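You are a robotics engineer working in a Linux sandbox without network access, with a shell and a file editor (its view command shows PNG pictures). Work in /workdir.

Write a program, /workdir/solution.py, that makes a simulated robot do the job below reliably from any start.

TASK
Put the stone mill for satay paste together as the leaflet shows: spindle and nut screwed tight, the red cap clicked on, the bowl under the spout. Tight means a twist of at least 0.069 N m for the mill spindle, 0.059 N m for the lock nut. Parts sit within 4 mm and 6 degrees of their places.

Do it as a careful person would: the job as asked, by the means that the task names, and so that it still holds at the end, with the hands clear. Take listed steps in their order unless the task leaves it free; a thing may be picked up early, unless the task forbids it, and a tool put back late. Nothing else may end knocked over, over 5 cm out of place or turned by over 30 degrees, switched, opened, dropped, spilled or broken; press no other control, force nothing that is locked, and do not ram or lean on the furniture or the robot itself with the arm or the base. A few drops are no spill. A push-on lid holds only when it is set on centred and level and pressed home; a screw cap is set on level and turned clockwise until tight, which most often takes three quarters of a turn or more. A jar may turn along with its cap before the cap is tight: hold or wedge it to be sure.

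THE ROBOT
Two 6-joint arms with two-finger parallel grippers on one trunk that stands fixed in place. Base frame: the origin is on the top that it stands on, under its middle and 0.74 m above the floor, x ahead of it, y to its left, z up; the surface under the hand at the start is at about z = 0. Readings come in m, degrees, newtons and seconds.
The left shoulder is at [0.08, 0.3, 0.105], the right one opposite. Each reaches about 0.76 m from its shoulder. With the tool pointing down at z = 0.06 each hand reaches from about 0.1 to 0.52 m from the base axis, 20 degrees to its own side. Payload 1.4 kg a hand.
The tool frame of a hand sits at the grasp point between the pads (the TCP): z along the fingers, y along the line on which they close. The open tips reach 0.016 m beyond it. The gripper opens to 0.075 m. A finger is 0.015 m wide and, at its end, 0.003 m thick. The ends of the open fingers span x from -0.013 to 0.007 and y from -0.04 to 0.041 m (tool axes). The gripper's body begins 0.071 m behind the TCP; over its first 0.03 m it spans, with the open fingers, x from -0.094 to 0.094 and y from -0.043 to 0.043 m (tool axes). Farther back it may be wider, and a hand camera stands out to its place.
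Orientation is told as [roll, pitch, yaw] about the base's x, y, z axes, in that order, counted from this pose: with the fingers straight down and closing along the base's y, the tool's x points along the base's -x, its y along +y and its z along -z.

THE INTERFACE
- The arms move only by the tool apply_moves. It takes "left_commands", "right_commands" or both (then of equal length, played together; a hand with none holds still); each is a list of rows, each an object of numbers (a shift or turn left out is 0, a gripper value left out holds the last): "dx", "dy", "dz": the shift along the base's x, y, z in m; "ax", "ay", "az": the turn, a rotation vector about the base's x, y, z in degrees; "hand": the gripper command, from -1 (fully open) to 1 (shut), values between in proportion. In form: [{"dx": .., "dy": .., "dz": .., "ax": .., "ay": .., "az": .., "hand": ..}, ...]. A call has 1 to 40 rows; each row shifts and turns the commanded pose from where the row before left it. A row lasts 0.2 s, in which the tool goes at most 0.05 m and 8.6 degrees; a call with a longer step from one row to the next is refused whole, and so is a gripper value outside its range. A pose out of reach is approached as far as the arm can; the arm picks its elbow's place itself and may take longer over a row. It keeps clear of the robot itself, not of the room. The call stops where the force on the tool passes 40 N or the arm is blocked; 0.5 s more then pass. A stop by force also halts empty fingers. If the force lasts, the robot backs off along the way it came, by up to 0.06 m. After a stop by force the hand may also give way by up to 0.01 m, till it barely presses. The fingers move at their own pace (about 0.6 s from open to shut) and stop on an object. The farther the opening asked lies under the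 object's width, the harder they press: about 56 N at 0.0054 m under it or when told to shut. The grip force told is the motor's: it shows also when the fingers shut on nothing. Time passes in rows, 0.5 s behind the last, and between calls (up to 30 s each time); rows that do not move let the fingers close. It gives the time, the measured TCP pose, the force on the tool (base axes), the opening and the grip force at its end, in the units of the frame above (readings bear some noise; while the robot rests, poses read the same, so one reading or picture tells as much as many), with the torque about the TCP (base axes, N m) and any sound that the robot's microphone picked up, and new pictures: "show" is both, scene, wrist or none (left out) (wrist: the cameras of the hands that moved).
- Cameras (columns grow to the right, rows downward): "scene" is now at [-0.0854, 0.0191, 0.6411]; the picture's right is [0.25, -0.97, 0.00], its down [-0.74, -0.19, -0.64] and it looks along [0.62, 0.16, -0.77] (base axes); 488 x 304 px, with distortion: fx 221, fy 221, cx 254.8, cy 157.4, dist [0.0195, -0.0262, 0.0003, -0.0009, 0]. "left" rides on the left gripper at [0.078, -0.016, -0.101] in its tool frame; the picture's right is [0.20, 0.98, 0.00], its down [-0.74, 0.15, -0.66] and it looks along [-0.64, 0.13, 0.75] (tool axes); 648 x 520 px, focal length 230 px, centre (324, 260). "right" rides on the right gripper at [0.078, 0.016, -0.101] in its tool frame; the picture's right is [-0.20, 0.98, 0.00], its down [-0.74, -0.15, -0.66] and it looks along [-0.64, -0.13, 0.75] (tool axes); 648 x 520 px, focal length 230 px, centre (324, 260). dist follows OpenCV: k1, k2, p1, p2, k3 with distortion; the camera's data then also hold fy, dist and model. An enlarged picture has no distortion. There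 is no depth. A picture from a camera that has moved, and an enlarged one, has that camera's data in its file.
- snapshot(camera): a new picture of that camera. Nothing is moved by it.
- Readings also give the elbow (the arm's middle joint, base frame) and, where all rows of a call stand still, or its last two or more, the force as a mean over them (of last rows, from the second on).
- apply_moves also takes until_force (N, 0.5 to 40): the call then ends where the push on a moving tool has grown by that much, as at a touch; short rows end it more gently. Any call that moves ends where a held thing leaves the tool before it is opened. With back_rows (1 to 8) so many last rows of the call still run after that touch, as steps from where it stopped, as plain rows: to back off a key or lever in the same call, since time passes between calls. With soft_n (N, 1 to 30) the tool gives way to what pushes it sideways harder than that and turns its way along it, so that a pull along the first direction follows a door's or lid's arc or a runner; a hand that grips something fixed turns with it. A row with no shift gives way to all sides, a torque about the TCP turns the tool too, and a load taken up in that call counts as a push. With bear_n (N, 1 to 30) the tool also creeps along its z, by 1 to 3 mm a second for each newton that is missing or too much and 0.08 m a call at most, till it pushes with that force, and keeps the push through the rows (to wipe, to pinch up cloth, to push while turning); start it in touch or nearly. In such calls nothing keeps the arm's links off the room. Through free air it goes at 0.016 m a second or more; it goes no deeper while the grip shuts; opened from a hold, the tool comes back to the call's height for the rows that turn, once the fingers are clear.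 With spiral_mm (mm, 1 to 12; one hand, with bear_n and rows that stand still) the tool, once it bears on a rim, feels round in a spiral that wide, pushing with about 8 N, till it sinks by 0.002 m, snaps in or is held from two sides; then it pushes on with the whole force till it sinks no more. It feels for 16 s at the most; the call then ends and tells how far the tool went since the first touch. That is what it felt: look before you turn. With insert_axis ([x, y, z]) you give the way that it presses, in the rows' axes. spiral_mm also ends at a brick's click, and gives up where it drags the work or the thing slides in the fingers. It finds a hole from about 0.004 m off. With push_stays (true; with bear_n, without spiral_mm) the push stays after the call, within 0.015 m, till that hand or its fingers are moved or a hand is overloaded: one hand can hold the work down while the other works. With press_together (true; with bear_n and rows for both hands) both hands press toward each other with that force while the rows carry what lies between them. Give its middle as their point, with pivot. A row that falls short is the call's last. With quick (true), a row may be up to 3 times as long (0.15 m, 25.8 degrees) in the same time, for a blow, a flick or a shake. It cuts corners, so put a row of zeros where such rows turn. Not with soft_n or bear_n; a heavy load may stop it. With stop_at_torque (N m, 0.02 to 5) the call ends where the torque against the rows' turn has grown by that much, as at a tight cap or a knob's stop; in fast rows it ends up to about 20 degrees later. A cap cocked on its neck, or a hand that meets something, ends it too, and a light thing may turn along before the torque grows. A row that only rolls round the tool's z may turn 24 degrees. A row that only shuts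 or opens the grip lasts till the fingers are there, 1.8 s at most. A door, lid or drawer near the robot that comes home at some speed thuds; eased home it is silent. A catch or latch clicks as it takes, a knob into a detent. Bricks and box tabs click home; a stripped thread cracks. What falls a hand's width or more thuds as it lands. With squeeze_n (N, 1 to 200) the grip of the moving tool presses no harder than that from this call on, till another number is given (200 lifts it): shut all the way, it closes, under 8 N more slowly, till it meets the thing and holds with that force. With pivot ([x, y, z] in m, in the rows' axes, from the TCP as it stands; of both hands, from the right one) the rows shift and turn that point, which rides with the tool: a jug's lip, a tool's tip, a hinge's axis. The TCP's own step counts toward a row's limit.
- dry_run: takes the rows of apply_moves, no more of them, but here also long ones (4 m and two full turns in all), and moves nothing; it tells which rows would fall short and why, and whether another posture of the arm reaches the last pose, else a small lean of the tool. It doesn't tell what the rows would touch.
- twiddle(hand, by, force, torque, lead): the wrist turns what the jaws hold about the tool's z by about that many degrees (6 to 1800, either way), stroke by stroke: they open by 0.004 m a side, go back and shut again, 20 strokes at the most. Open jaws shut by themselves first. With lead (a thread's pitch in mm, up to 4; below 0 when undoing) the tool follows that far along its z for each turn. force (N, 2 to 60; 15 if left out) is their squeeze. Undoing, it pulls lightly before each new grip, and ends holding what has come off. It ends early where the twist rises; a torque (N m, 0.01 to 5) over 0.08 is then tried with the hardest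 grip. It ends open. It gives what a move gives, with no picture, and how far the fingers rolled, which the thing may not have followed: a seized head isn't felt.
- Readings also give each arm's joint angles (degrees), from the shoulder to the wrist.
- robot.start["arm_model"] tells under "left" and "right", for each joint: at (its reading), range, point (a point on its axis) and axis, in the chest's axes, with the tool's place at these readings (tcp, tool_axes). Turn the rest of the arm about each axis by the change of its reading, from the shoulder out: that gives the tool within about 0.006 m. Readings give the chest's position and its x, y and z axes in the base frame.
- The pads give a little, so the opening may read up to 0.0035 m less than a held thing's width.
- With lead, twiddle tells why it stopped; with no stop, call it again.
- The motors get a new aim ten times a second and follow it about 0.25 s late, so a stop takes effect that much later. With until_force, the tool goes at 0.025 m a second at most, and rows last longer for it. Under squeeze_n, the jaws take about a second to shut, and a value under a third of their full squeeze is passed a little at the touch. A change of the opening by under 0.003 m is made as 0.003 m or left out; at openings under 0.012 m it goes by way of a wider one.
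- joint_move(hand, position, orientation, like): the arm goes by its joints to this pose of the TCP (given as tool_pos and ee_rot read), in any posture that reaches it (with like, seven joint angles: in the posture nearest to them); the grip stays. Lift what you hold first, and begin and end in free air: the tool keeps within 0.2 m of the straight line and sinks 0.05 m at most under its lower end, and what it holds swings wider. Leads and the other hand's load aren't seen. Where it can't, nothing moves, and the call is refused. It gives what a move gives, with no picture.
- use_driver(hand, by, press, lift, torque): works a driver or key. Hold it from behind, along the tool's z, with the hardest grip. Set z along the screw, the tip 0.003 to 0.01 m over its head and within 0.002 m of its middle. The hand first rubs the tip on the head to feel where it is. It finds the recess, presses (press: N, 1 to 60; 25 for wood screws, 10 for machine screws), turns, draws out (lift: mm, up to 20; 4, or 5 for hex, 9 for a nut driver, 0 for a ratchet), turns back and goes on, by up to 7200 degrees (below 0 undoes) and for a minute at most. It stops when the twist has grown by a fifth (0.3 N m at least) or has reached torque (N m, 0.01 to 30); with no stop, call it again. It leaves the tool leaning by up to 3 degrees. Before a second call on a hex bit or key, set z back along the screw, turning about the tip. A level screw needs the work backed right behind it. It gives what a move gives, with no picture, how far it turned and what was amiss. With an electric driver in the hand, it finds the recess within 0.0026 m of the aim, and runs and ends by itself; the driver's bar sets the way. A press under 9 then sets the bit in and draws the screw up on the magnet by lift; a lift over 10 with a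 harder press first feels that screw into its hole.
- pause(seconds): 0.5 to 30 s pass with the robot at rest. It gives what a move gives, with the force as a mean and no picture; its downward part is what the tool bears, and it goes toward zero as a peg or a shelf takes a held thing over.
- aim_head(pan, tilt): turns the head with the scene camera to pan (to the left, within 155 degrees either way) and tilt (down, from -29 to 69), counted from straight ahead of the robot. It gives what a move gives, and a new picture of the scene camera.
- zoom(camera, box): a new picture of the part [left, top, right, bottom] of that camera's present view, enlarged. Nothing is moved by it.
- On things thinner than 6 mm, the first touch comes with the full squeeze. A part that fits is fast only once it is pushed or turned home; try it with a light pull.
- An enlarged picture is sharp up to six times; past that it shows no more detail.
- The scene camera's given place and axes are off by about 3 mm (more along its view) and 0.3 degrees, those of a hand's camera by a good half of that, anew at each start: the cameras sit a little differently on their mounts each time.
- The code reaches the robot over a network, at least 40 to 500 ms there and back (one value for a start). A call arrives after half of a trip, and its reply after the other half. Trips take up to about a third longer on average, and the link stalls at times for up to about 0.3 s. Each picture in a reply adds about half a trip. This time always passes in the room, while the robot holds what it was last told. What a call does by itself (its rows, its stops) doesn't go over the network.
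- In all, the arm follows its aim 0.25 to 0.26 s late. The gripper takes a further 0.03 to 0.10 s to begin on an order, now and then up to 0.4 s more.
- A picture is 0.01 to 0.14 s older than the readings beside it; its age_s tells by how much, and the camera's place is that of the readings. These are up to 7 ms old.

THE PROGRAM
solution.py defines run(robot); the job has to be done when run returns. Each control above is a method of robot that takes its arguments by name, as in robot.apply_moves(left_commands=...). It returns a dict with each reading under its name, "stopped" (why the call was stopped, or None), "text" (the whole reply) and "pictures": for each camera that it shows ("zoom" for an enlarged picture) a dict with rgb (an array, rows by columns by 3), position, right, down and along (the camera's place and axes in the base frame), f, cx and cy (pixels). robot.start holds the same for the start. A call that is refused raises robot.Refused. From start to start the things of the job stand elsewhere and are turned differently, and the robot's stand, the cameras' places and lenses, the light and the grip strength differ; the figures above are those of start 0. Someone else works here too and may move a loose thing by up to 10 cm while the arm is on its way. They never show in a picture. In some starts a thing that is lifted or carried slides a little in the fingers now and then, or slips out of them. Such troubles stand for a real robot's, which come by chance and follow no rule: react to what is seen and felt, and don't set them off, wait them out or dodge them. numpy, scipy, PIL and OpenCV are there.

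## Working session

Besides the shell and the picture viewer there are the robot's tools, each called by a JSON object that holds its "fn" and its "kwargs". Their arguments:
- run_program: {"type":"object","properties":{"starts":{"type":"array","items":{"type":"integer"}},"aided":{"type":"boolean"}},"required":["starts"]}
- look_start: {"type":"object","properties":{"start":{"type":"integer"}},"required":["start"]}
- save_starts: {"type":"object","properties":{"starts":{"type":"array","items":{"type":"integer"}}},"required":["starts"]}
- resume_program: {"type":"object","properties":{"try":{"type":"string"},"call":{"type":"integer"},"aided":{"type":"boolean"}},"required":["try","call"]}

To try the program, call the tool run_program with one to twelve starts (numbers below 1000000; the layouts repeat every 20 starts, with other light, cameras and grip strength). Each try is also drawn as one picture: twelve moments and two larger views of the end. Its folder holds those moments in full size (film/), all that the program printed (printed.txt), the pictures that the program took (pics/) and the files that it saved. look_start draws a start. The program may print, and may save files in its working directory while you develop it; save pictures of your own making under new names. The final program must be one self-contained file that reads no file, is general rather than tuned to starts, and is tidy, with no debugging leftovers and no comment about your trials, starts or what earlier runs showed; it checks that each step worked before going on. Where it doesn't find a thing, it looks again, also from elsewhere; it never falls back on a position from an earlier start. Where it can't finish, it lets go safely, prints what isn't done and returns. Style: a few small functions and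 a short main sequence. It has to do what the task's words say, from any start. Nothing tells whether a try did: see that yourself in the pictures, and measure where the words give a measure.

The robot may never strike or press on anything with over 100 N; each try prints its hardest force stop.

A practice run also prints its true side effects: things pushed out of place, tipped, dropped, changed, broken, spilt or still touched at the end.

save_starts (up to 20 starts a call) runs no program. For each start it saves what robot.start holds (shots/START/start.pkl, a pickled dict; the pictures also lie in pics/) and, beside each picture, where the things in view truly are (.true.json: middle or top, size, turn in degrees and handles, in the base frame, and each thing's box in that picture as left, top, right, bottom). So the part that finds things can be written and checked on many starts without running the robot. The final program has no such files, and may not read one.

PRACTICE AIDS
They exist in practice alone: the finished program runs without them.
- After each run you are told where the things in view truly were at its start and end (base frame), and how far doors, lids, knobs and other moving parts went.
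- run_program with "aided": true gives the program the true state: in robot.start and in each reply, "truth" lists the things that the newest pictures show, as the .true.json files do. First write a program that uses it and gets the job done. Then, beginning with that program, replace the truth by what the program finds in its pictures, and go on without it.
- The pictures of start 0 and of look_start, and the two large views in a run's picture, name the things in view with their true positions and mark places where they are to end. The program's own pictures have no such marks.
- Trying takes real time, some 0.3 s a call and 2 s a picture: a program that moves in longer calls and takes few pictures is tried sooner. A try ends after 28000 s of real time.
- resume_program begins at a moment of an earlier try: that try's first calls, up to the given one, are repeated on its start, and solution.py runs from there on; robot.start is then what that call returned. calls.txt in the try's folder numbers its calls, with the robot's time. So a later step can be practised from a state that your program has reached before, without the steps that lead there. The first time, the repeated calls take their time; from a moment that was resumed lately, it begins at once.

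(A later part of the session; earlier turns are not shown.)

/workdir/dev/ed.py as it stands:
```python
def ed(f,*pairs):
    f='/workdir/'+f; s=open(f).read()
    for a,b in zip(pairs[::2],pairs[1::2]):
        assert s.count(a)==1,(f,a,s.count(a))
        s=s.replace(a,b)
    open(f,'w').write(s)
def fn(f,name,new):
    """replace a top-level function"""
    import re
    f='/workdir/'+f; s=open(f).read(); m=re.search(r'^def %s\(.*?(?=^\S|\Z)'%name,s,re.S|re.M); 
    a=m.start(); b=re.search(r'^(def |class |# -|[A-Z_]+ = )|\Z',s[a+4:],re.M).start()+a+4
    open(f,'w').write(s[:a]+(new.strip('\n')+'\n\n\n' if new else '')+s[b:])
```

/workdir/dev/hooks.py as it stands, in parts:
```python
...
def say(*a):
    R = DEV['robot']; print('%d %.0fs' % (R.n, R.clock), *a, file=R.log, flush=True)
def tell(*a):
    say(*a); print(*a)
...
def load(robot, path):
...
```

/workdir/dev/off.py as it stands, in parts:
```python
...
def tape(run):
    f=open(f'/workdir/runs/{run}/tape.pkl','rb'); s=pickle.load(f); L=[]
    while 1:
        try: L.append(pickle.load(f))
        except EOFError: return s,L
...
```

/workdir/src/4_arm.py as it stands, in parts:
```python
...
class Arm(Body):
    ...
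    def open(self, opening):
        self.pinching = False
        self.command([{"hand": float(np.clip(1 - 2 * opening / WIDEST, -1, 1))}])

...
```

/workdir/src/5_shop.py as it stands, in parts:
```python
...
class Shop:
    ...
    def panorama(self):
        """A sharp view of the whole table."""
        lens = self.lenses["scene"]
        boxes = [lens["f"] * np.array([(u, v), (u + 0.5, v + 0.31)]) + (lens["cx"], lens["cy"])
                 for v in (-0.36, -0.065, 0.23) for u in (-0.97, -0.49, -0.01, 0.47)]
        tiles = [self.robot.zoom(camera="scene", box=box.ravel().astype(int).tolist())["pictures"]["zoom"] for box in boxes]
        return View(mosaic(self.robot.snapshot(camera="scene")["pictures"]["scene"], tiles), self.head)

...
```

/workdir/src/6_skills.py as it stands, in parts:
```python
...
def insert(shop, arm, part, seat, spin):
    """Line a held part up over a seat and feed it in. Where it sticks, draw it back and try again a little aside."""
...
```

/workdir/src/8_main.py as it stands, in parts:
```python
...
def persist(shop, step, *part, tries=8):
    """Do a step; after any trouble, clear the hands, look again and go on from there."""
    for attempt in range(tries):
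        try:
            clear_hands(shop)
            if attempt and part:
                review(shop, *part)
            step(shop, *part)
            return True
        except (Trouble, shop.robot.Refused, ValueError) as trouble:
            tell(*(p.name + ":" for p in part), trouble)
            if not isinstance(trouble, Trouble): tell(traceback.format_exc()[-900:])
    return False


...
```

{"fn": "run_program", "kwargs": {"starts": [20,21,23,24,25,26,28,29,33,35,37,38], "aided": true}}

```text
start 20: the program ran to its end; ended at 44 s after 47 calls; force stops 0; side effects: none; picture: runs/021_start20/film.png
truly, at the start (base frame, m): brass bearing ring middle [0.274, 0.185, 0.019], turned -90.0 degrees; upper millstone middle [0.271, 0.331, 0.034], turned 87.0 degrees; crank arm middle [0.223, -0.235, 0.046], turned 95.0 degrees; drive peg middle [0.524, 0.083, 0.036], turned -42.0 degrees; white washer middle [0.274, 0.12, 0.018], turned -90.0 degrees; crank grip middle [0.54, -0.188, 0.033], turned 148.0 degrees; small blue bowl middle [0.506, -0.267, 0.025], turned 49.0 degrees; mill spindle middle [0.474, 0.345, 0.055], turned -90.0 degrees; lock nut middle [0.289, -0.047, 0.016], turned -33.0 degrees; grip cap middle [0.219, -0.023, 0.016], turned -5.0 degrees; stone mill base middle [0.414, -0.02, 0.054], turned -90.0 degrees; stone mill board middle [0.374, -0.015, 0.014], turned -90.0 degrees; stone mill leaflet middle [0.669, -0.015, 0.133], turned -90.0 degrees
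truly, at the end (base frame, m): brass bearing ring middle [0.274, 0.185, 0.019], turned -90.0 degrees; upper millstone middle [0.271, 0.331, 0.034], turned 87.0 degrees; crank arm middle [0.223, -0.235, 0.046], turned 95.0 degrees; drive peg middle [0.524, 0.083, 0.036], turned -42.0 degrees; white washer middle [0.274, 0.12, 0.018], turned -90.0 degrees; crank grip middle [0.54, -0.188, 0.033], turned 148.0 degrees; feed hopper middle [0.54, 0.411, 0.03], turned -73.0 degrees; small blue bowl middle [0.506, -0.267, 0.025], turned 49.0 degrees; mill spindle middle [0.474, 0.345, 0.055], turned -90.0 degrees; lock nut middle [0.289, -0.047, 0.016], turned -33.0 degrees; grip cap middle [0.219, -0.023, 0.016], turned -5.0 degrees
 boxes]
             ~~~~~~~~~~~~~~~^^^^^^^^^^^^^^^^^^^^^^^^^^^^^^^^^^^^^^^^^^^^^^^^^^^^^^
  File "solution.py", line 1523, in call
    r = getattr(self._r, name)(**kw); self.n += 1; self.keep(r); self.clock = r.get('clock', self.clock); self.last = r
           ~~~~~~~~~~~~^^
Refused: 501 is not a number from 0 to 488

501 is not a number from 0 to 488
recent call last):
  File "solution.py", line 1482, in persist
    step(shop, *part)
    ~~~~^^^^^^^^^^^^^
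  File "solution.py", line 1418, in prepare
    survey(shop)
    ~~~~~~^^^^^^
  File "solution.py", line 1341, in survey
    view = shop.panorama()
  File "solution.py", line 733, in panorama
    tiles = [self.robot.zoom(camera="scene", box=box.ravel().astype(int).tolist())["pictures"]["zoom"] for box in boxes]
             ~~~~~~~~~~~~~~~^^^^^^^^^^^^^^^^^^^^^^^^^^^^^^^^^^^^^^^^^^^^^^^^^^^^^^
  File "solution.py", line 1523, in call
    r = getattr(self._r, name)(**kw); self.n += 1; self.keep(r); self.clock = r.get('clock', self.clock); self.last = r
           ~~~~~~~~~~~~^^
Refused: 501 is not a number from 0 to 488

501 is not a number from 0 to 488
recent call last):
  File "solution.py", line 1482, in persist
    step(shop, *part)
    ~~~~^^^^^^^^^^^^^
  File "solution.py", line 1418, in prepare
    survey(shop)
    ~~~~~~^^^^^^
  File "solution.py", line 1341, in survey
    view = shop.panorama()
  File "solution.py", line 733, in panorama
    tiles = [self.robot.zoom(camera="scene", box=box.ravel().astype(int).tolist())["pictures"]["zoom"] for box in boxes]
             ~~~~~~~~~~~~~~~^^^^^^^^^^^^^^^^^^^^^^^^^^^^^^^^^^^^^^^^^^^^^^^^^^^^^^
  File "solution.py", line 1523, in call
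    r = getattr(self._r, name)(**kw); self.n += 1; self.keep(r); self.clock = r.get('clock', self.clock); self.last = r
           ~~~~~~~~~~~~^^
Refused: 501 is not a number from 0 to 488

Not done: spindle, brass ring, upper stone, crank arm, drive peg, white washer, lock nut, crank grip, red cap, feed hopper, bowl
END 43.6 39

start 21: the program ran to its end; ended at 2198 s after 1247 calls; force stops 0; side effects: none; picture: runs/021_start21/film.png
truly, at the start (base frame, m): brass bearing ring middle [0.274, 0.285, 0.019], turned -90.0 degrees; upper millstone middle [0.381, 0.414, 0.034], turned -92.0 degrees; crank arm middle [0.166, -0.191, 0.039], turned -120.0 degrees; drive peg middle [0.427, 0.324, 0.036], turned 121.0 degrees; white washer middle [0.274, 0.22, 0.018], turned -90.0 degrees; crank grip middle [0.451, -0.197, 0.033], turned 45.0 degrees; feed hopper middle [0.557, 0.392, 0.03], turned 77.0 degrees; small blue bowl middle [0.377, -0.258, 0.025], turned -117.0 degrees; mill spindle middle [0.474, 0.445, 0.055], turned -90.0 degrees; lock nut middle [0.225, 0.257, 0.016], turned -172.0 degrees; grip cap middle [0.153, 0.032, 0.007], turned 38.0 degrees; stone mill base middle [0.414, 0.08, 0.054], turned -90.0 degrees; stone mill board middle [0.374, 0.085, 0.014], turned -90.0 degrees; stone mill leaflet middle [0.664, 0.09, 0.133], turned -89.0 degrees
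truly, at the end (base frame, m): upper millstone middle [0.414, 0.125, 0.124], turned -89.0 degrees; crank arm middle [0.413, 0.079, 0.182], turned -91.0 degrees; drive peg middle [0.414, 0.088, 0.146], turned 15.0 degrees; white washer middle [0.414, 0.124, 0.163], turned -137.0 degrees; crank grip middle [0.412, 0.034, 0.182], turned 78.0 degrees; feed hopper middle [0.413, 0.162, 0.15], turned 5.0 degrees; small blue bowl middle [0.415, 0.003, 0.039], turned -75.0 degrees; mill spindle middle [0.415, 0.125, 0.135], turned 175.0 degrees; lock nut middle [0.415, 0.125, 0.172], turned 126.0 degrees; grip cap middle [0.412, 0.033, 0.214], turned 150.0 degrees; stone mill base middle [0.415, 0.08, 0.054], turned -90.0 degrees
red cap: it does not lie as it did
bowl: it is not where it was left
The mill is put together.
END 2195.0 1247

start 23: the program ran to its end; ended at 2058 s after 1317 calls; force stops 0; side effects: none; picture: runs/021_start23/film.png
truly, at the start (base frame, m): brass bearing ring middle [0.274, 0.235, 0.019], turned -90.0 degrees; upper millstone middle [0.352, 0.442, 0.034], turned -169.0 degrees; crank arm middle [0.193, -0.226, 0.042], turned 119.0 degrees; drive peg middle [0.53, 0.153, 0.036], turned -141.0 degrees; white washer middle [0.274, 0.17, 0.018], turned -90.0 degrees; crank grip middle [0.35, -0.139, 0.033], turned -45.0 degrees; feed hopper middle [0.405, 0.2, 0.039], turned -90.0 degrees; small blue bowl middle [0.446, -0.256, 0.025], turned 141.0 degrees; lock nut middle [0.139, 0.161, 0.007], turned 37.0 degrees; grip cap middle [0.276, -0.093, 0.016], turned 156.0 degrees; stone mill base middle [0.414, 0.03, 0.054], turned -90.0 degrees; stone mill board middle [0.374, 0.035, 0.014], turned -90.0 degrees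; stone mill leaflet middle [0.659, 0.046, 0.133], turned -91.0 degrees
truly, at the end (base frame, m): upper millstone middle [0.411, 0.073, 0.124], turned -88.0 degrees; crank arm middle [0.411, 0.026, 0.182], turned -89.0 degrees; drive peg middle [0.412, 0.035, 0.147], turned -168.0 degrees; white washer middle [0.411, 0.072, 0.163], turned 103.0 degrees; crank grip middle [0.412, -0.019, 0.182], turned -38.0 degrees; feed hopper middle [0.411, 0.11, 0.15], turned -126.0 degrees; small blue bowl middle [0.413, -0.05, 0.039], turned -165.0 degrees; mill spindle middle [0.411, 0.073, 0.135], turned 166.0 degrees; lock nut middle [0.411, 0.073, 0.172], turned -25.0 degrees; grip cap middle [0.412, -0.02, 0.214], turned 163.0 degrees
brass ring: it is not where it was left
The mill is put together.
END 2056.7 1317

start 24: the program ran to its end; ended at 46 s after 47 calls; force stops 0; side effects: none; picture: runs/021_start24/film.png
truly, at the start (base frame, m): brass bearing ring middle [0.274, 0.185, 0.019], turned -90.0 degrees; upper millstone middle [0.3, 0.302, 0.034], turned 140.0 degrees; crank arm middle [0.212, -0.199, 0.044], turned -136.0 degrees; drive peg middle [0.343, 0.398, 0.012], turned 72.0 degrees; white washer middle [0.274, 0.12, 0.018], turned -90.0 degrees; crank grip middle [0.404, -0.24, 0.033], turned 14.0 degrees; feed hopper middle [0.405, 0.252, 0.039], turned -156.0 degrees; small blue bowl middle [0.45, -0.323, 0.025], turned -108.0 degrees; mill spindle middle [0.474, 0.345, 0.055], turned -90.0 degrees; lock nut middle [0.279, -0.041, 0.016], turned 23.0 degrees; grip cap middle [0.158, -0.014, 0.009], turned 86.0 degrees; stone mill base middle [0.414, -0.02, 0.054], turned -90.0 degrees; stone mill leaflet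 middle [0.663, -0.122, 0.133], turned -88.0 degrees; stone mill board middle [0.374, -0.015, 0.014], turned -90.0 degrees
truly, at the end (base frame, m): brass bearing ring middle [0.274, 0.185, 0.019], turned -90.0 degrees; upper millstone middle [0.3, 0.302, 0.034], turned 140.0 degrees; crank arm middle [0.212, -0.199, 0.044], turned -136.0 degrees; drive peg middle [0.343, 0.398, 0.012], turned 72.0 degrees; white washer middle [0.274, 0.12, 0.018], turned -90.0 degrees; crank grip middle [0.404, -0.24, 0.033], turned 14.0 degrees; feed hopper middle [0.405, 0.252, 0.039], turned -156.0 degrees; small blue bowl middle [0.45, -0.323, 0.025], turned -108.0 degrees; mill spindle middle [0.474, 0.345, 0.055], turned -90.0 degrees; lock nut middle [0.279, -0.041, 0.016], turned 23.0 degrees; grip cap middle [0.158, -0.014, 0.009], turned 86.0 degrees
 boxes]
             ~~~~~~~~~~~~~~~^^^^^^^^^^^^^^^^^^^^^^^^^^^^^^^^^^^^^^^^^^^^^^^^^^^^^^
  File "solution.py", line 1523, in call
    r = getattr(self._r, name)(**kw); self.n += 1; self.keep(r); self.clock = r.get('clock', self.clock); self.last = r
           ~~~~~~~~~~~~^^
Refused: 491 is not a number from 0 to 488

491 is not a number from 0 to 488
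recent call last):
  File "solution.py", line 1482, in persist
    step(shop, *part)
    ~~~~^^^^^^^^^^^^^
  File "solution.py", line 1418, in prepare
    survey(shop)
    ~~~~~~^^^^^^
  File "solution.py", line 1341, in survey
    view = shop.panorama()
  File "solution.py", line 733, in panorama
    tiles = [self.robot.zoom(camera="scene", box=box.ravel().astype(int).tolist())["pictures"]["zoom"] for box in boxes]
             ~~~~~~~~~~~~~~~^^^^^^^^^^^^^^^^^^^^^^^^^^^^^^^^^^^^^^^^^^^^^^^^^^^^^^
  File "solution.py", line 1523, in call
    r = getattr(self._r, name)(**kw); self.n += 1; self.keep(r); self.clock = r.get('clock', self.clock); self.last = r
           ~~~~~~~~~~~~^^
Refused: 491 is not a number from 0 to 488

491 is not a number from 0 to 488
recent call last):
  File "solution.py", line 1482, in persist
    step(shop, *part)
    ~~~~^^^^^^^^^^^^^
  File "solution.py", line 1418, in prepare
    survey(shop)
    ~~~~~~^^^^^^
  File "solution.py", line 1341, in survey
    view = shop.panorama()
  File "solution.py", line 733, in panorama
    tiles = [self.robot.zoom(camera="scene", box=box.ravel().astype(int).tolist())["pictures"]["zoom"] for box in boxes]
             ~~~~~~~~~~~~~~~^^^^^^^^^^^^^^^^^^^^^^^^^^^^^^^^^^^^^^^^^^^^^^^^^^^^^^
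  File "solution.py", line 1523, in call
    r = getattr(self._r, name)(**kw); self.n += 1; self.keep(r); self.clock = r.get('clock', self.clock); self.last = r
           ~~~~~~~~~~~~^^
Refused: 491 is not a number from 0 to 488

Not done: spindle, brass ring, upper stone, crank arm, drive peg, white washer, lock nut, crank grip, red cap, feed hopper, bowl
END 46.1 39

start 25: the program ran to its end; ended at 44 s after 23 calls; force stops 0; side effects: none; picture: runs/021_start25/film.png
truly, at the start (base frame, m): brass bearing ring middle [0.274, 0.185, 0.019], turned -90.0 degrees; upper millstone middle [0.399, 0.256, 0.034], turned -64.0 degrees; crank arm middle [0.17, -0.192, 0.039], turned 119.0 degrees; drive peg middle [0.506, 0.338, 0.036], turned -88.0 degrees; white washer middle [0.274, 0.12, 0.018], turned -90.0 degrees; crank grip middle [0.491, -0.372, 0.033], turned 180.0 degrees; small blue bowl middle [0.361, -0.386, 0.025], turned -112.0 degrees; mill spindle middle [0.474, 0.345, 0.055], turned -90.0 degrees; lock nut middle [0.227, 0.187, 0.016], turned 63.0 degrees; grip cap middle [0.235, -0.076, 0.016], turned 38.0 degrees; stone mill base middle [0.414, -0.02, 0.054], turned -90.0 degrees; stone mill board middle [0.374, -0.015, 0.014], turned -90.0 degrees; stone mill leaflet middle [0.669, -0.015, 0.133], turned -90.0 degrees
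truly, at the end (base frame, m): brass bearing ring middle [0.274, 0.185, 0.019], turned -90.0 degrees; upper millstone middle [0.399, 0.256, 0.034], turned -64.0 degrees; crank arm middle [0.17, -0.192, 0.039], turned 119.0 degrees; drive peg middle [0.506, 0.338, 0.036], turned -88.0 degrees; white washer middle [0.274, 0.12, 0.018], turned -90.0 degrees; crank grip middle [0.491, -0.372, 0.033], turned 180.0 degrees; feed hopper middle [0.528, 0.425, 0.03], turned -146.0 degrees; small blue bowl middle [0.361, -0.386, 0.025], turned -112.0 degrees; mill spindle middle [0.474, 0.345, 0.055], turned -90.0 degrees; lock nut middle [0.227, 0.187, 0.016], turned 63.0 degrees; grip cap middle [0.235, -0.076, 0.016], turned 38.0 degrees
 in boxes]
             ~~~~~~~~~~~~~~~^^^^^^^^^^^^^^^^^^^^^^^^^^^^^^^^^^^^^^^^^^^^^^^^^^^^^^
  File "solution.py", line 1523, in call
    r = getattr(self._r, name)(**kw); self.n += 1; self.keep(r); self.clock = r.get('clock', self.clock); self.last = r
           ~~~~~~~~~~~~^^
Refused: -1 is not a number from 0 to 488

-1 is not a number from 0 to 488
 recent call last):
  File "solution.py", line 1482, in persist
    step(shop, *part)
    ~~~~^^^^^^^^^^^^^
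  File "solution.py", line 1418, in prepare
    survey(shop)
    ~~~~~~^^^^^^
  File "solution.py", line 1341, in survey
    view = shop.panorama()
  File "solution.py", line 733, in panorama
    tiles = [self.robot.zoom(camera="scene", box=box.ravel().astype(int).tolist())["pictures"]["zoom"] for box in boxes]
             ~~~~~~~~~~~~~~~^^^^^^^^^^^^^^^^^^^^^^^^^^^^^^^^^^^^^^^^^^^^^^^^^^^^^^
  File "solution.py", line 1523, in call
    r = getattr(self._r, name)(**kw); self.n += 1; self.keep(r); self.clock = r.get('clock', self.clock); self.last = r
           ~~~~~~~~~~~~^^
Refused: -1 is not a number from 0 to 488

-1 is not a number from 0 to 488
 recent call last):
  File "solution.py", line 1482, in persist
    step(shop, *part)
    ~~~~^^^^^^^^^^^^^
  File "solution.py", line 1418, in prepare
    survey(shop)
    ~~~~~~^^^^^^
  File "solution.py", line 1341, in survey
    view = shop.panorama()
  File "solution.py", line 733, in panorama
    tiles = [self.robot.zoom(camera="scene", box=box.ravel().astype(int).tolist())["pictures"]["zoom"] for box in boxes]
             ~~~~~~~~~~~~~~~^^^^^^^^^^^^^^^^^^^^^^^^^^^^^^^^^^^^^^^^^^^^^^^^^^^^^^
  File "solution.py", line 1523, in call
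    r = getattr(self._r, name)(**kw); self.n += 1; self.keep(r); self.clock = r.get('clock', self.clock); self.last = r
           ~~~~~~~~~~~~^^
Refused: -1 is not a number from 0 to 488

Not done: spindle, brass ring, upper stone, crank arm, drive peg, white washer, lock nut, crank grip, red cap, feed hopper, bowl
END 43.4 15

start 26: the program ran to its end; ended at 3925 s after 3143 calls; force stops 2, the hardest at 42 N; side effects: none; picture: runs/021_start26/film.png
truly, at the start (base frame, m): brass bearing ring middle [0.274, 0.135, 0.019], turned -90.0 degrees; upper millstone middle [0.329, 0.323, 0.034], turned 137.0 degrees; crank arm middle [0.273, -0.295, 0.051], turned 95.0 degrees; drive peg middle [0.348, 0.23, 0.036], turned -148.0 degrees; white washer middle [0.274, 0.07, 0.018], turned -90.0 degrees; crank grip middle [0.524, -0.107, 0.033], turned -177.0 degrees; feed hopper middle [0.512, 0.34, 0.039], turned 41.0 degrees; small blue bowl middle [0.4, -0.44, 0.025], turned 146.0 degrees; mill spindle middle [0.474, 0.295, 0.055], turned -90.0 degrees; lock nut middle [0.194, 0.032, 0.009], turned 9.0 degrees; grip cap middle [0.264, -0.129, 0.016], turned 18.0 degrees; stone mill base middle [0.414, -0.07, 0.054], turned -90.0 degrees; stone mill board middle [0.374, -0.065, 0.014], turned -90.0 degrees; stone mill leaflet middle [0.664, -0.065, 0.133], turned -89.0 degrees
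truly, at the end (base frame, m): upper millstone middle [0.417, -0.043, 0.124], turned 74.0 degrees; crank arm middle [0.421, -0.09, 0.18], turned -85.0 degrees; drive peg middle [0.42, -0.079, 0.159], turned -85.0 degrees; white washer middle [0.275, 0.064, 0.018], turned -90.0 degrees; small blue bowl middle [0.4, -0.447, 0.025], turned 146.0 degrees; mill spindle middle [0.417, -0.043, 0.135], turned -134.0 degrees; lock nut middle [0.193, 0.028, 0.009], turned 2.0 degrees; grip cap middle [0.265, -0.135, 0.016], turned 18.0 degrees; stone mill base middle [0.416, -0.088, 0.054], turned -90.0 degrees; stone mill board middle [0.375, -0.072, 0.014], turned -90.0 degrees; stone mill leaflet middle [0.664, -0.065, 0.133], turned -89.0 degrees
crank arm: it does not lie as it did
drive peg: it does not go in
drive peg: the arm met something
drive peg: the arm was stopped on its way
drive peg: it does not go in
drive peg: it does not go in
drive peg: it does not go in
drive peg: it does not go in
drive peg: it does not go in
Not done: drive peg, white washer, lock nut, crank grip, red cap, feed hopper, bowl
END 3924.5 3143

start 28: the program ran to its end; ended at 49 s after 47 calls; force stops 0; side effects: none; picture: runs/021_start28/film.png
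truly, at the start (base frame, m): brass bearing ring middle [0.274, 0.185, 0.019], turned -90.0 degrees; upper millstone middle [0.353, 0.338, 0.034], turned 144.0 degrees; crank arm middle [0.193, -0.197, 0.042], turned 151.0 degrees; drive peg middle [0.5, 0.429, 0.007], turned 32.0 degrees; white washer middle [0.274, 0.12, 0.018], turned -90.0 degrees; crank grip middle [0.563, -0.124, 0.025], turned -102.0 degrees; feed hopper middle [0.492, 0.166, 0.039], turned -102.0 degrees; small blue bowl middle [0.378, -0.247, 0.025], turned 95.0 degrees; mill spindle middle [0.474, 0.345, 0.055], turned -90.0 degrees; lock nut middle [0.293, 0.07, 0.016], turned 127.0 degrees; grip cap middle [0.194, -0.009, 0.011], turned 104.0 degrees; stone mill base middle [0.414, -0.02, 0.054], turned -90.0 degrees; stone mill board middle [0.374, -0.015, 0.014], turned -90.0 degrees; stone mill leaflet middle [0.669, -0.015, 0.133], turned -90.0 degrees
truly, at the end (base frame, m): brass bearing ring middle [0.274, 0.185, 0.019], turned -90.0 degrees; upper millstone middle [0.353, 0.338, 0.034], turned 144.0 degrees; crank arm middle [0.193, -0.197, 0.042], turned 151.0 degrees; drive peg middle [0.5, 0.429, 0.007], turned 32.0 degrees; white washer middle [0.274, 0.12, 0.018], turned -90.0 degrees; crank grip middle [0.563, -0.124, 0.025], turned -102.0 degrees; feed hopper middle [0.492, 0.166, 0.039], turned -102.0 degrees; small blue bowl middle [0.378, -0.247, 0.025], turned 95.0 degrees; mill spindle middle [0.474, 0.345, 0.055], turned -90.0 degrees; lock nut middle [0.293, 0.07, 0.016], turned 127.0 degrees; grip cap middle [0.194, -0.009, 0.011], turned 104.0 degrees
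 boxes]
             ~~~~~~~~~~~~~~~^^^^^^^^^^^^^^^^^^^^^^^^^^^^^^^^^^^^^^^^^^^^^^^^^^^^^^
  File "solution.py", line 1523, in call
    r = getattr(self._r, name)(**kw); self.n += 1; self.keep(r); self.clock = r.get('clock', self.clock); self.last = r
           ~~~~~~~~~~~~^^
Refused: 497 is not a number from 0 to 488

497 is not a number from 0 to 488
recent call last):
  File "solution.py", line 1482, in persist
    step(shop, *part)
    ~~~~^^^^^^^^^^^^^
  File "solution.py", line 1418, in prepare
    survey(shop)
    ~~~~~~^^^^^^
  File "solution.py", line 1341, in survey
    view = shop.panorama()
  File "solution.py", line 733, in panorama
    tiles = [self.robot.zoom(camera="scene", box=box.ravel().astype(int).tolist())["pictures"]["zoom"] for box in boxes]
             ~~~~~~~~~~~~~~~^^^^^^^^^^^^^^^^^^^^^^^^^^^^^^^^^^^^^^^^^^^^^^^^^^^^^^
  File "solution.py", line 1523, in call
    r = getattr(self._r, name)(**kw); self.n += 1; self.keep(r); self.clock = r.get('clock', self.clock); self.last = r
           ~~~~~~~~~~~~^^
Refused: 497 is not a number from 0 to 488

497 is not a number from 0 to 488
recent call last):
  File "solution.py", line 1482, in persist
    step(shop, *part)
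    ~~~~^^^^^^^^^^^^^
  File "solution.py", line 1418, in prepare
    survey(shop)
    ~~~~~~^^^^^^
  File "solution.py", line 1341, in survey
    view = shop.panorama()
  File "solution.py", line 733, in panorama
    tiles = [self.robot.zoom(camera="scene", box=box.ravel().astype(int).tolist())["pictures"]["zoom"] for box in boxes]
             ~~~~~~~~~~~~~~~^^^^^^^^^^^^^^^^^^^^^^^^^^^^^^^^^^^^^^^^^^^^^^^^^^^^^^
  File "solution.py", line 1523, in call
    r = getattr(self._r, name)(**kw); self.n += 1; self.keep(r); self.clock = r.get('clock', self.clock); self.last = r
           ~~~~~~~~~~~~^^
Refused: 497 is not a number from 0 to 488

Not done: spindle, brass ring, upper stone, crank arm, drive peg, white washer, lock nut, crank grip, red cap, feed hopper, bowl
END 49.0 39

start 29: the program ran to its end; ended at 1763 s after 1015 calls; force stops 0; side effects: none; picture: runs/021_start29/film.png
truly, at the start (base frame, m): brass bearing ring middle [0.224, 0.135, 0.019], turned -90.0 degrees; upper millstone middle [0.296, 0.274, 0.034], turned -71.0 degrees; crank arm middle [0.16, 0.029, 0.045], turned 40.0 degrees; drive peg middle [0.503, 0.376, 0.027], turned 131.0 degrees; white washer middle [0.225, 0.071, 0.018], turned -90.0 degrees; crank grip middle [0.311, -0.326, 0.033], turned 111.0 degrees; feed hopper middle [0.454, 0.191, 0.039], turned 100.0 degrees; small blue bowl middle [0.451, -0.314, 0.025], turned -16.0 degrees; mill spindle middle [0.424, 0.295, 0.055], turned -90.0 degrees; lock nut middle [0.169, 0.158, 0.016], turned -177.0 degrees; grip cap middle [0.091, -0.104, 0.007], turned -58.0 degrees; stone mill base middle [0.364, -0.07, 0.054], turned -90.0 degrees; stone mill board middle [0.324, -0.065, 0.014], turned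 -90.0 degrees; stone mill leaflet middle [0.616, -0.108, 0.133], turned -90.0 degrees
truly, at the end (base frame, m): upper millstone middle [0.364, -0.024, 0.124], turned -91.0 degrees; crank arm middle [0.364, -0.071, 0.182], turned -90.0 degrees; drive peg middle [0.363, -0.062, 0.146], turned 38.0 degrees; white washer middle [0.364, -0.026, 0.163], turned 52.0 degrees; crank grip middle [0.364, -0.115, 0.182], turned 156.0 degrees; feed hopper middle [0.365, 0.012, 0.15], turned 57.0 degrees; small blue bowl middle [0.365, -0.148, 0.039], turned 46.0 degrees; mill spindle middle [0.364, -0.025, 0.135], turned -137.0 degrees; lock nut middle [0.364, -0.025, 0.172], turned 154.0 degrees; grip cap middle [0.364, -0.117, 0.214], turned -143.0 degrees; stone mill leaflet middle [0.616, -0.108, 0.133], turned -90.0 degrees
The mill is put together.
END 1761.6 1015

start 33: the program ran to its end; ended at 3123 s after 947 calls; force stops 0; side effects: none; picture: runs/021_start33/film.png
truly, at the start (base frame, m): brass bearing ring middle [0.274, 0.185, 0.019], turned -90.0 degrees; upper millstone middle [0.498, 0.421, 0.03], turned 89.0 degrees; crank arm middle [0.28, -0.149, 0.044], turned 77.0 degrees; drive peg middle [0.397, 0.43, 0.027], turned 172.0 degrees; white washer middle [0.274, 0.12, 0.018], turned -90.0 degrees; crank grip middle [0.384, -0.344, 0.033], turned -95.0 degrees; feed hopper middle [0.339, 0.262, 0.039], turned 80.0 degrees; small blue bowl middle [0.46, -0.387, 0.025], turned 175.0 degrees; mill spindle middle [0.474, 0.345, 0.055], turned -90.0 degrees; lock nut middle [0.123, 0.051, 0.007], turned 177.0 degrees; grip cap middle [0.159, -0.019, 0.007], turned 14.0 degrees; stone mill base middle [0.414, -0.02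, 0.054], turned -90.0 degrees; stone mill board middle [0.374, -0.015, 0.014], turned -90.0 degrees; stone mill leaflet middle [0.661, -0.005, 0.133], turned -89.0 degrees
truly, at the end (base frame, m): upper millstone middle [0.414, 0.025, 0.124], turned -90.0 degrees; crank arm middle [0.541, -0.041, 0.015], turned -96.0 degrees; drive peg middle [0.397, 0.43, 0.027], turned 172.0 degrees; white washer middle [0.274, 0.12, 0.018], turned -90.0 degrees; crank grip middle [0.384, -0.344, 0.033], turned -95.0 degrees; feed hopper middle [0.339, 0.262, 0.039], turned 80.0 degrees; small blue bowl middle [0.46, -0.387, 0.025], turned 175.0 degrees; mill spindle middle [0.415, 0.025, 0.135], turned -173.0 degrees; lock nut middle [0.123, 0.051, 0.007], turned 177.0 degrees; grip cap middle [0.159, -0.019, 0.007], turned 14.0 degrees
crank arm: it is not where it was left
crank arm: it is nowhere to be seen
crank arm: it is nowhere to be seen
crank arm: it is nowhere to be seen
crank arm: there is no way to hold it
crank arm: there is no way to hold it
crank arm: it does not lie as it did
crank arm: it does not lie as it did
Not done: crank arm, drive peg, white washer, lock nut, crank grip, red cap, feed hopper, bowl
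END 3122.9 947

start 35: the program ran to its end; ended at 1790 s after 867 calls; force stops 0; side effects: none; picture: runs/021_start35/film.png
truly, at the start (base frame, m): brass bearing ring middle [0.224, 0.135, 0.019], turned -90.0 degrees; upper millstone middle [0.224, 0.282, 0.034], turned 73.0 degrees; crank arm middle [0.197, -0.003, 0.044], turned -23.0 degrees; drive peg middle [0.3, 0.14, 0.036], turned 38.0 degrees; white washer middle [0.224, 0.07, 0.018], turned -90.0 degrees; crank grip middle [0.482, -0.106, 0.033], turned 89.0 degrees; feed hopper middle [0.34, 0.19, 0.039], turned 134.0 degrees; small blue bowl middle [0.308, -0.32, 0.025], turned -80.0 degrees; mill spindle middle [0.424, 0.295, 0.055], turned -90.0 degrees; lock nut middle [0.134, 0.182, 0.013], turned 94.0 degrees; grip cap middle [0.087, -0.112, 0.007], turned -37.0 degrees; stone mill base middle [0.364, -0.07, 0.054], turned -90.0 degrees; stone mill board middle [0.324, -0.065, 0.014], turned -90.0 degrees; stone mill leaflet middle [0.611, 0.049, 0.133], turned -91.0 degrees
truly, at the end (base frame, m): upper millstone middle [0.365, -0.026, 0.124], turned -89.0 degrees; crank arm middle [0.366, -0.074, 0.18], turned -88.0 degrees; drive peg middle [0.365, -0.062, 0.146], turned -15.0 degrees; white washer middle [0.364, -0.027, 0.166], turned -139.0 degrees; crank grip middle [0.482, -0.106, 0.033], turned 89.0 degrees; feed hopper middle [0.34, 0.19, 0.039], turned 134.0 degrees; small blue bowl middle [0.308, -0.32, 0.025], turned -80.0 degrees; lock nut middle [0.138, 0.188, 0.013], turned 92.0 degrees; grip cap middle [0.087, -0.112, 0.007], turned -37.0 degrees
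lock nut: the fingers missed it
lock nut: there is no way to hold it
lock nut: there is no way to hold it
lock nut: there is no way to hold it
lock nut: the fingers missed it
lock nut: there is no way to hold it
lock nut: it does not lie as it did
lock nut: there is no way to hold it
Not done: lock nut, crank grip, red cap, feed hopper, bowl, drive peg
END 1789.8 867

start 37: the program ran to its end; ended at 1296 s after 641 calls; force stops 0; side effects: none; picture: runs/021_start37/film.png
truly, at the start (base frame, m): brass bearing ring middle [0.274, 0.185, 0.019], turned -90.0 degrees; upper millstone middle [0.353, 0.334, 0.034], turned 47.0 degrees; crank arm middle [0.244, -0.205, 0.046], turned 60.0 degrees; drive peg middle [0.45, 0.183, 0.036], turned -160.0 degrees; white washer middle [0.274, 0.12, 0.018], turned -90.0 degrees; crank grip middle [0.562, -0.024, 0.025], turned -79.0 degrees; feed hopper middle [0.374, 0.192, 0.039], turned 89.0 degrees; small blue bowl middle [0.51, -0.274, 0.025], turned 144.0 degrees; mill spindle middle [0.474, 0.345, 0.055], turned -90.0 degrees; lock nut middle [0.322, 0.208, 0.016], turned 119.0 degrees; grip cap middle [0.209, -0.062, 0.016], turned 62.0 degrees; stone mill base middle [0.414, -0.02, 0.054], turned -90.0 degrees; stone mill board middle [0.374, -0.015, 0.014], turned -90.0 degrees; stone mill leaflet middle [0.669, -0.015, 0.133], turned -90.0 degrees
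truly, at the end (base frame, m): upper millstone middle [0.414, 0.025, 0.124], turned -90.0 degrees; crank arm middle [0.414, -0.023, 0.18], turned -90.0 degrees; drive peg middle [0.45, 0.183, 0.036], turned -160.0 degrees; white washer middle [0.274, 0.12, 0.018], turned -90.0 degrees; crank grip middle [0.562, -0.024, 0.025], turned -79.0 degrees; feed hopper middle [0.374, 0.192, 0.039], turned 89.0 degrees; small blue bowl middle [0.51, -0.274, 0.025], turned 144.0 degrees; lock nut middle [0.322, 0.208, 0.016], turned 119.0 degrees; grip cap middle [0.209, -0.062, 0.016], turned 62.0 degrees; stone mill base middle [0.414, -0.02, 0.054], turned -90.0 degrees; stone mill board middle [0.374, -0.015, 0.014], turned -90.0 degrees; stone mill leaflet middle [0.669, -0.015, 0.133], turned -90.0 degrees
drive peg: it does not lie as it did
drive peg: it does not lie as it did
drive peg: it does not lie as it did
drive peg: it does not lie as it did
drive peg: it does not lie as it did
drive peg: it does not lie as it did
drive peg: it does not lie as it did
drive peg: it does not lie as it did
Not done: drive peg, white washer, lock nut, crank grip, red cap, feed hopper, bowl
END 1295.6 641

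start 38: the program ran to its end; ended at 1711 s after 1014 calls; force stops 0; side effects: none; picture: runs/021_start38/film.png
truly, at the start (base frame, m): brass bearing ring middle [0.274, 0.235, 0.019], turned -90.0 degrees; upper millstone middle [0.322, 0.369, 0.034], turned -103.0 degrees; crank arm middle [0.197, -0.172, 0.043], turned -154.0 degrees; drive peg middle [0.436, 0.479, 0.027], turned 156.0 degrees; white washer middle [0.274, 0.17, 0.018], turned -90.0 degrees; crank grip middle [0.372, -0.332, 0.033], turned 80.0 degrees; feed hopper middle [0.551, 0.337, 0.03], turned 14.0 degrees; small blue bowl middle [0.53, -0.253, 0.025], turned 115.0 degrees; mill spindle middle [0.474, 0.395, 0.055], turned -90.0 degrees; lock nut middle [0.194, 0.176, 0.009], turned -165.0 degrees; grip cap middle [0.255, -0.065, 0.016], turned -156.0 degrees; stone mill base middle [0.414, 0.03, 0.054], turned -90.0 degrees; stone mill board middle [0.374, 0.035, 0.014], turned -90.0 degrees; fire extinguisher middle [-0.199, 0.559, 0.02], turned 0.0 degrees; stone mill leaflet middle [0.669, 0.029, 0.133], turned -90.0 degrees
truly, at the end (base frame, m): upper millstone middle [0.409, 0.07, 0.124], turned -90.0 degrees; crank arm middle [0.408, 0.024, 0.182], turned -90.0 degrees; drive peg middle [0.409, 0.033, 0.146], turned 42.0 degrees; white washer middle [0.409, 0.069, 0.163], turned -150.0 degrees; crank grip middle [0.409, -0.02, 0.182], turned 133.0 degrees; feed hopper middle [0.41, 0.108, 0.15], turned -46.0 degrees; small blue bowl middle [0.412, -0.053, 0.039], turned 168.0 degrees; mill spindle middle [0.409, 0.07, 0.135], turned -132.0 degrees; lock nut middle [0.409, 0.07, 0.172], turned 129.0 degrees; grip cap middle [0.408, -0.022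, 0.214], turned 178.0 degrees
The mill is put together.
END 1709.1 1014
```

```bash
cd /workdir; python3 - <<'E'
import sys; sys.path.insert(0,'dev')
from ed import *
ed('src/5_shop.py','''        lens = self.lenses["scene"]
        boxes = [lens["f"] * np.array([(u, v), (u + 0.5, v + 0.31)]) + (lens["cx"], lens["cy"])
                 for v in (-0.36, -0.065, 0.23) for u in (-0.97, -0.49, -0.01, 0.47)]
''','''        size = self.lenses["scene"]["rgb"].shape[1::-1]
        boxes = [size * np.array([(u, v), (u + 0.24, v + 0.24)]) for v in (0.23, 0.46, 0.69) for u in (0.035, 0.265, 0.495, 0.725)]
''')
ed('src/8_main.py','tell(traceback.format_exc()[-900:])','say(traceback.format_exc()[-900:])')
E
cat > sm.sh <<'E'
#!/bin/sh
# sm.sh RUN [FROM TO]: events
awk -v a=${2:-0} -v b=${3:-99999} '$1>=a && $1<=b' /workdir/runs/$1/log.txt | grep "PLAN\|STUCK\|SWING\|TIGHTEN\|heard\|^[0-9]* [0-9]*s [a-z ]*: \|LOOK\|MATCH [lr]\|left the tool\|blocked\|DONE" | sed 's/\([0-9]\.[0-9][0-9]\)[0-9]*/\1/g; s/  */ /g; s/ [0-9]*s / /; s/ mv .*\(heard\|stopped\)/ \1/; s/\[[^]]*\] seat//; s/; the comm.*//' | cut -c1-100 | tr '\n' ';'; echo
E
./sm.sh 021_start26 0 700; grep "FOUND upper\|TRUTH upper" runs/021_start26/log.txt | head -8; for s in 21 23 29 33 35 37 38; do grep "MATCH [lr]" runs/021_start$s/log.txt | awk '{printf "%s ", $(NF-2) ":" $(NF-1)}'; echo; done; python3 -c "
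import pickle
for s in (20,24,25,28,21):
    p=pickle.load(open('runs/021_start%d/tape.pkl'%s,'rb'))['pictures']['scene']; print(p['f'],p['cx'],p['cy'],p['position'])"
```

```text
41 LOOK spindle left 9 9 0.66 16;42 MATCH left spindle 0.75 25;44 PLAN spindle left cost 0.0 lean 38 ;95 TIGHTEN left 19 lean 55;250 LOOK brass ring left 11 11 0.79 15;251 MATCH left brass ring 0.86 28;253 PLAN brass ring right cost 2.1 lean 45 ;311 LOOK upper stone left 10 10 0.64 52;312 MATCH left upper stone 0.73 68;314 PLAN upper stone left cost 0.8 lean 45 ;367 SWING upper stone left 4.36 0.0;397 SWING upper stone right -3.21 0.0;424 LOOK crank arm right 10 10 0.72 51;425 MATCH right crank arm 0.72 55;427 PLAN crank arm right cost 2.2 lean 45 ;475 SWING crank arm left -29.85 0.0;479 crank arm: it does not lie as it did;499 LOOK crank arm right 12 14 0.64 22;500 MATCH right crank arm 0.46 11;503 LOOK crank arm right 92 314 0.20 -27;506 LOOK crank arm left 90 222 0.00 -inf;509 LOOK crank arm right 33 132 0.41 2;510 MATCH right crank arm 0.29 -2;513 LOOK crank arm left 23 99 0.53 22;514 MATCH left crank arm 0.00 -inf;517 LOOK crank arm right 11 76 -0.07 -61;520 LOOK crank arm left 252 1916 0.00 -inf;523 LOOK crank arm right 260 1664 0.42 1;524 MATCH right crank arm 0.24 -8;527 LOOK crank arm left 219 1404 0.22 -17;530 LOOK crank arm right 155 1185 -0.16 -41;533 LOOK crank arm left 158 1030 0.18 -20;536 LOOK crank arm right 121 872 0.18 -20;539 LOOK crank arm left 137 751 0.00 -inf;542 LOOK crank arm left 67 614 0.13 -14;545 LOOK crank arm right 93 547 0.12 -43;548 LOOK crank arm right 76 454 0.71 53;549 MATCH right crank arm 0.68 48;551 SWING crank arm left -30.92 0.0;583 LOOK drive peg left 9 9 0.88 27;584 MATCH left drive peg 0.90 30;586 PLAN drive peg left cost 1.0 lean 52 ;651 STUCK drive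 peg 11.65;684 STUCK drive peg 11.68;
19 14s FOUND upper stone 0.78 81 [323.92 320.81  34.11] tilt 0 None
312 604s FOUND upper stone 0.73 68 [324.74 322.15  34.63] tilt 0 None
314 617s TRUTH upper stone [0.329, 0.323, 0.034] 137.0 0 belief [325.09 321.34  33.72] out -89.6 spin 64.0
345 655s TRUTH upper stone [0.413, -0.025, 0.209] 74.0 0 belief [410.17 -26.   208.53] out 84.7 spin 0.1
360 671s TRUTH upper stone [0.414, -0.025, 0.124] 74.0 0 belief [410.6  -26.55 123.73] out -0.1 spin -0.0
367 682s TRUTH upper stone [0.414, -0.025, 0.124] 74.0 0 belief [410.12 -26.3  123.69] out -0.2 spin 4.4
397 723s TRUTH upper stone [0.414, -0.026, 0.124] 70.0 0 belief [410.01 -26.69 123.84] out -0.0 spin -3.2
422 757s TRUTH upper stone [0.414, -0.025, 0.124] 73.0 0 belief [410.02 -26.73 123.67] out -0.2 spin -0.6
spindle:0.45 spindle:0.63 ring:0.84 stone:0.77 arm:0.76 peg:0.77 washer:0.87 nut:0.82 grip:0.92 cap:0.73 cap:0.71 hopper:0.83 bowl:0.66 bowl:0.75 
spindle:0.63 ring:0.89 ring:0.81 stone:0.72 arm:0.82 peg:0.30 peg:0.33 peg:0.67 washer:0.38 washer:0.88 nut:0.78 grip:0.87 cap:0.74 hopper:0.73 bowl:0.75 
spindle:0.72 ring:0.83 stone:0.77 arm:0.77 peg:0.84 washer:0.95 nut:0.75 grip:0.84 cap:0.74 hopper:0.61 bowl:0.74 
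spindle:0.64 ring:0.93 stone:0.73 arm:0.65 arm:0.00 arm:0.00 arm:0.20 arm:0.00 arm:0.40 arm:0.38 arm:0.00 arm:0.40 arm:0.33 arm:0.47 arm:0.41 arm:0.00 arm:0.41 arm:0.24 arm:0.32 arm:0.21 arm:0.00 arm:0.45 arm:0.00 arm:0.26 arm:0.43 arm:0.25 arm:0.47 arm:0.47 arm:0.48 arm:0.53 arm:0.25 arm:0.00 arm:0.41 arm:0.20 arm:0.20 arm:0.00 arm:0.35 arm:0.59 arm:0.38 arm:0.56 arm:0.00 arm:0.48 arm:-0.04 arm:0.41 arm:0.49 arm:0.56 
spindle:0.33 spindle:0.62 ring:0.85 stone:0.76 arm:0.67 peg:0.82 washer:0.96 nut:0.23 nut:0.58 nut:0.00 nut:0.46 nut:0.47 nut:0.39 nut:0.40 nut:0.68 nut:0.25 nut:0.28 nut:0.39 nut:0.65 nut:0.62 nut:0.64 nut:0.62 nut:0.63 nut:0.56 
spindle:0.40 spindle:0.55 ring:0.91 stone:0.77 arm:0.72 peg:0.80 peg:0.80 peg:0.76 peg:0.76 peg:0.80 peg:0.74 peg:0.71 peg:0.76 
spindle:0.40 spindle:0.68 ring:0.89 stone:0.77 arm:0.59 peg:0.77 washer:0.86 nut:0.79 grip:0.85 cap:0.69 hopper:0.89 bowl:0.70 
253.9 254.8 157.4 [-0.0928  0.0058  0.6295]
244.1 254.8 157.4 [-0.0919  0.0111  0.6309]
263.8 254.8 157.4 [-0.0905 -0.0023  0.6316]
249.7 254.8 157.4 [-0.0915  0.0011  0.6305]
225.5 254.8 157.4 [-0.091   0.0238  0.6357]
```

```bash
cd /workdir; cat ov.py; ls runs/021_start26/ov_03[0-7]*; python3 ov.py 021_start26 3 312 314 367
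```

```text
import sys,cv2,glob,numpy as np
run=glob.glob('/workdir/runs/'+sys.argv[1])[0]; have=sorted(int(f[-8:-4]) for f in glob.glob(run+'/ov_*.jpg')); ims=[]
for n in sys.argv[3:]:
    n=min(have,key=lambda h:abs(h-int(n)-.1)); i=cv2.imread('%s/ov_%04d.jpg'%(run,n))
    if i.shape[1]<600: i=cv2.resize(i,None,fx=648/i.shape[1],fy=648/i.shape[1])
    cv2.putText(i,str(n),(3,22),0,.8,(0,255,255),2); ims.append(i)
c=int(sys.argv[2]); H=max(i.shape[0] for i in ims);W=max(i.shape[1] for i in ims)
M=np.zeros((H*((len(ims)+c-1)//c),W*c,3),'u1')
for n,i in enumerate(ims): M[n//c*H:n//c*H+i.shape[0],n%c*W:n%c*W+i.shape[1]]=i
cv2.imwrite('/tmp/a.png',M)
runs/021_start26/ov_0300.jpg
runs/021_start26/ov_0302.jpg
runs/021_start26/ov_0306.jpg
runs/021_start26/ov_0307.jpg
runs/021_start26/ov_0309.jpg
runs/021_start26/ov_0311.jpg
runs/021_start26/ov_0312.jpg
runs/021_start26/ov_0314.jpg
runs/021_start26/ov_0317.jpg
runs/021_start26/ov_0318.jpg
runs/021_start26/ov_0320.jpg
runs/021_start26/ov_0322.jpg
runs/021_start26/ov_0331.jpg
runs/021_start26/ov_0333.jpg
runs/021_start26/ov_0336.jpg
runs/021_start26/ov_0338.jpg
runs/021_start26/ov_0341.jpg
runs/021_start26/ov_0343.jpg
runs/021_start26/ov_0358.jpg
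runs/021_start26/ov_0360.jpg
runs/021_start26/ov_0364.jpg
runs/021_start26/ov_0365.jpg
runs/021_start26/ov_0367.jpg
runs/021_start26/ov_0370.jpg
runs/021_start26/ov_0371.jpg
runs/021_start26/ov_0379.jpg
```

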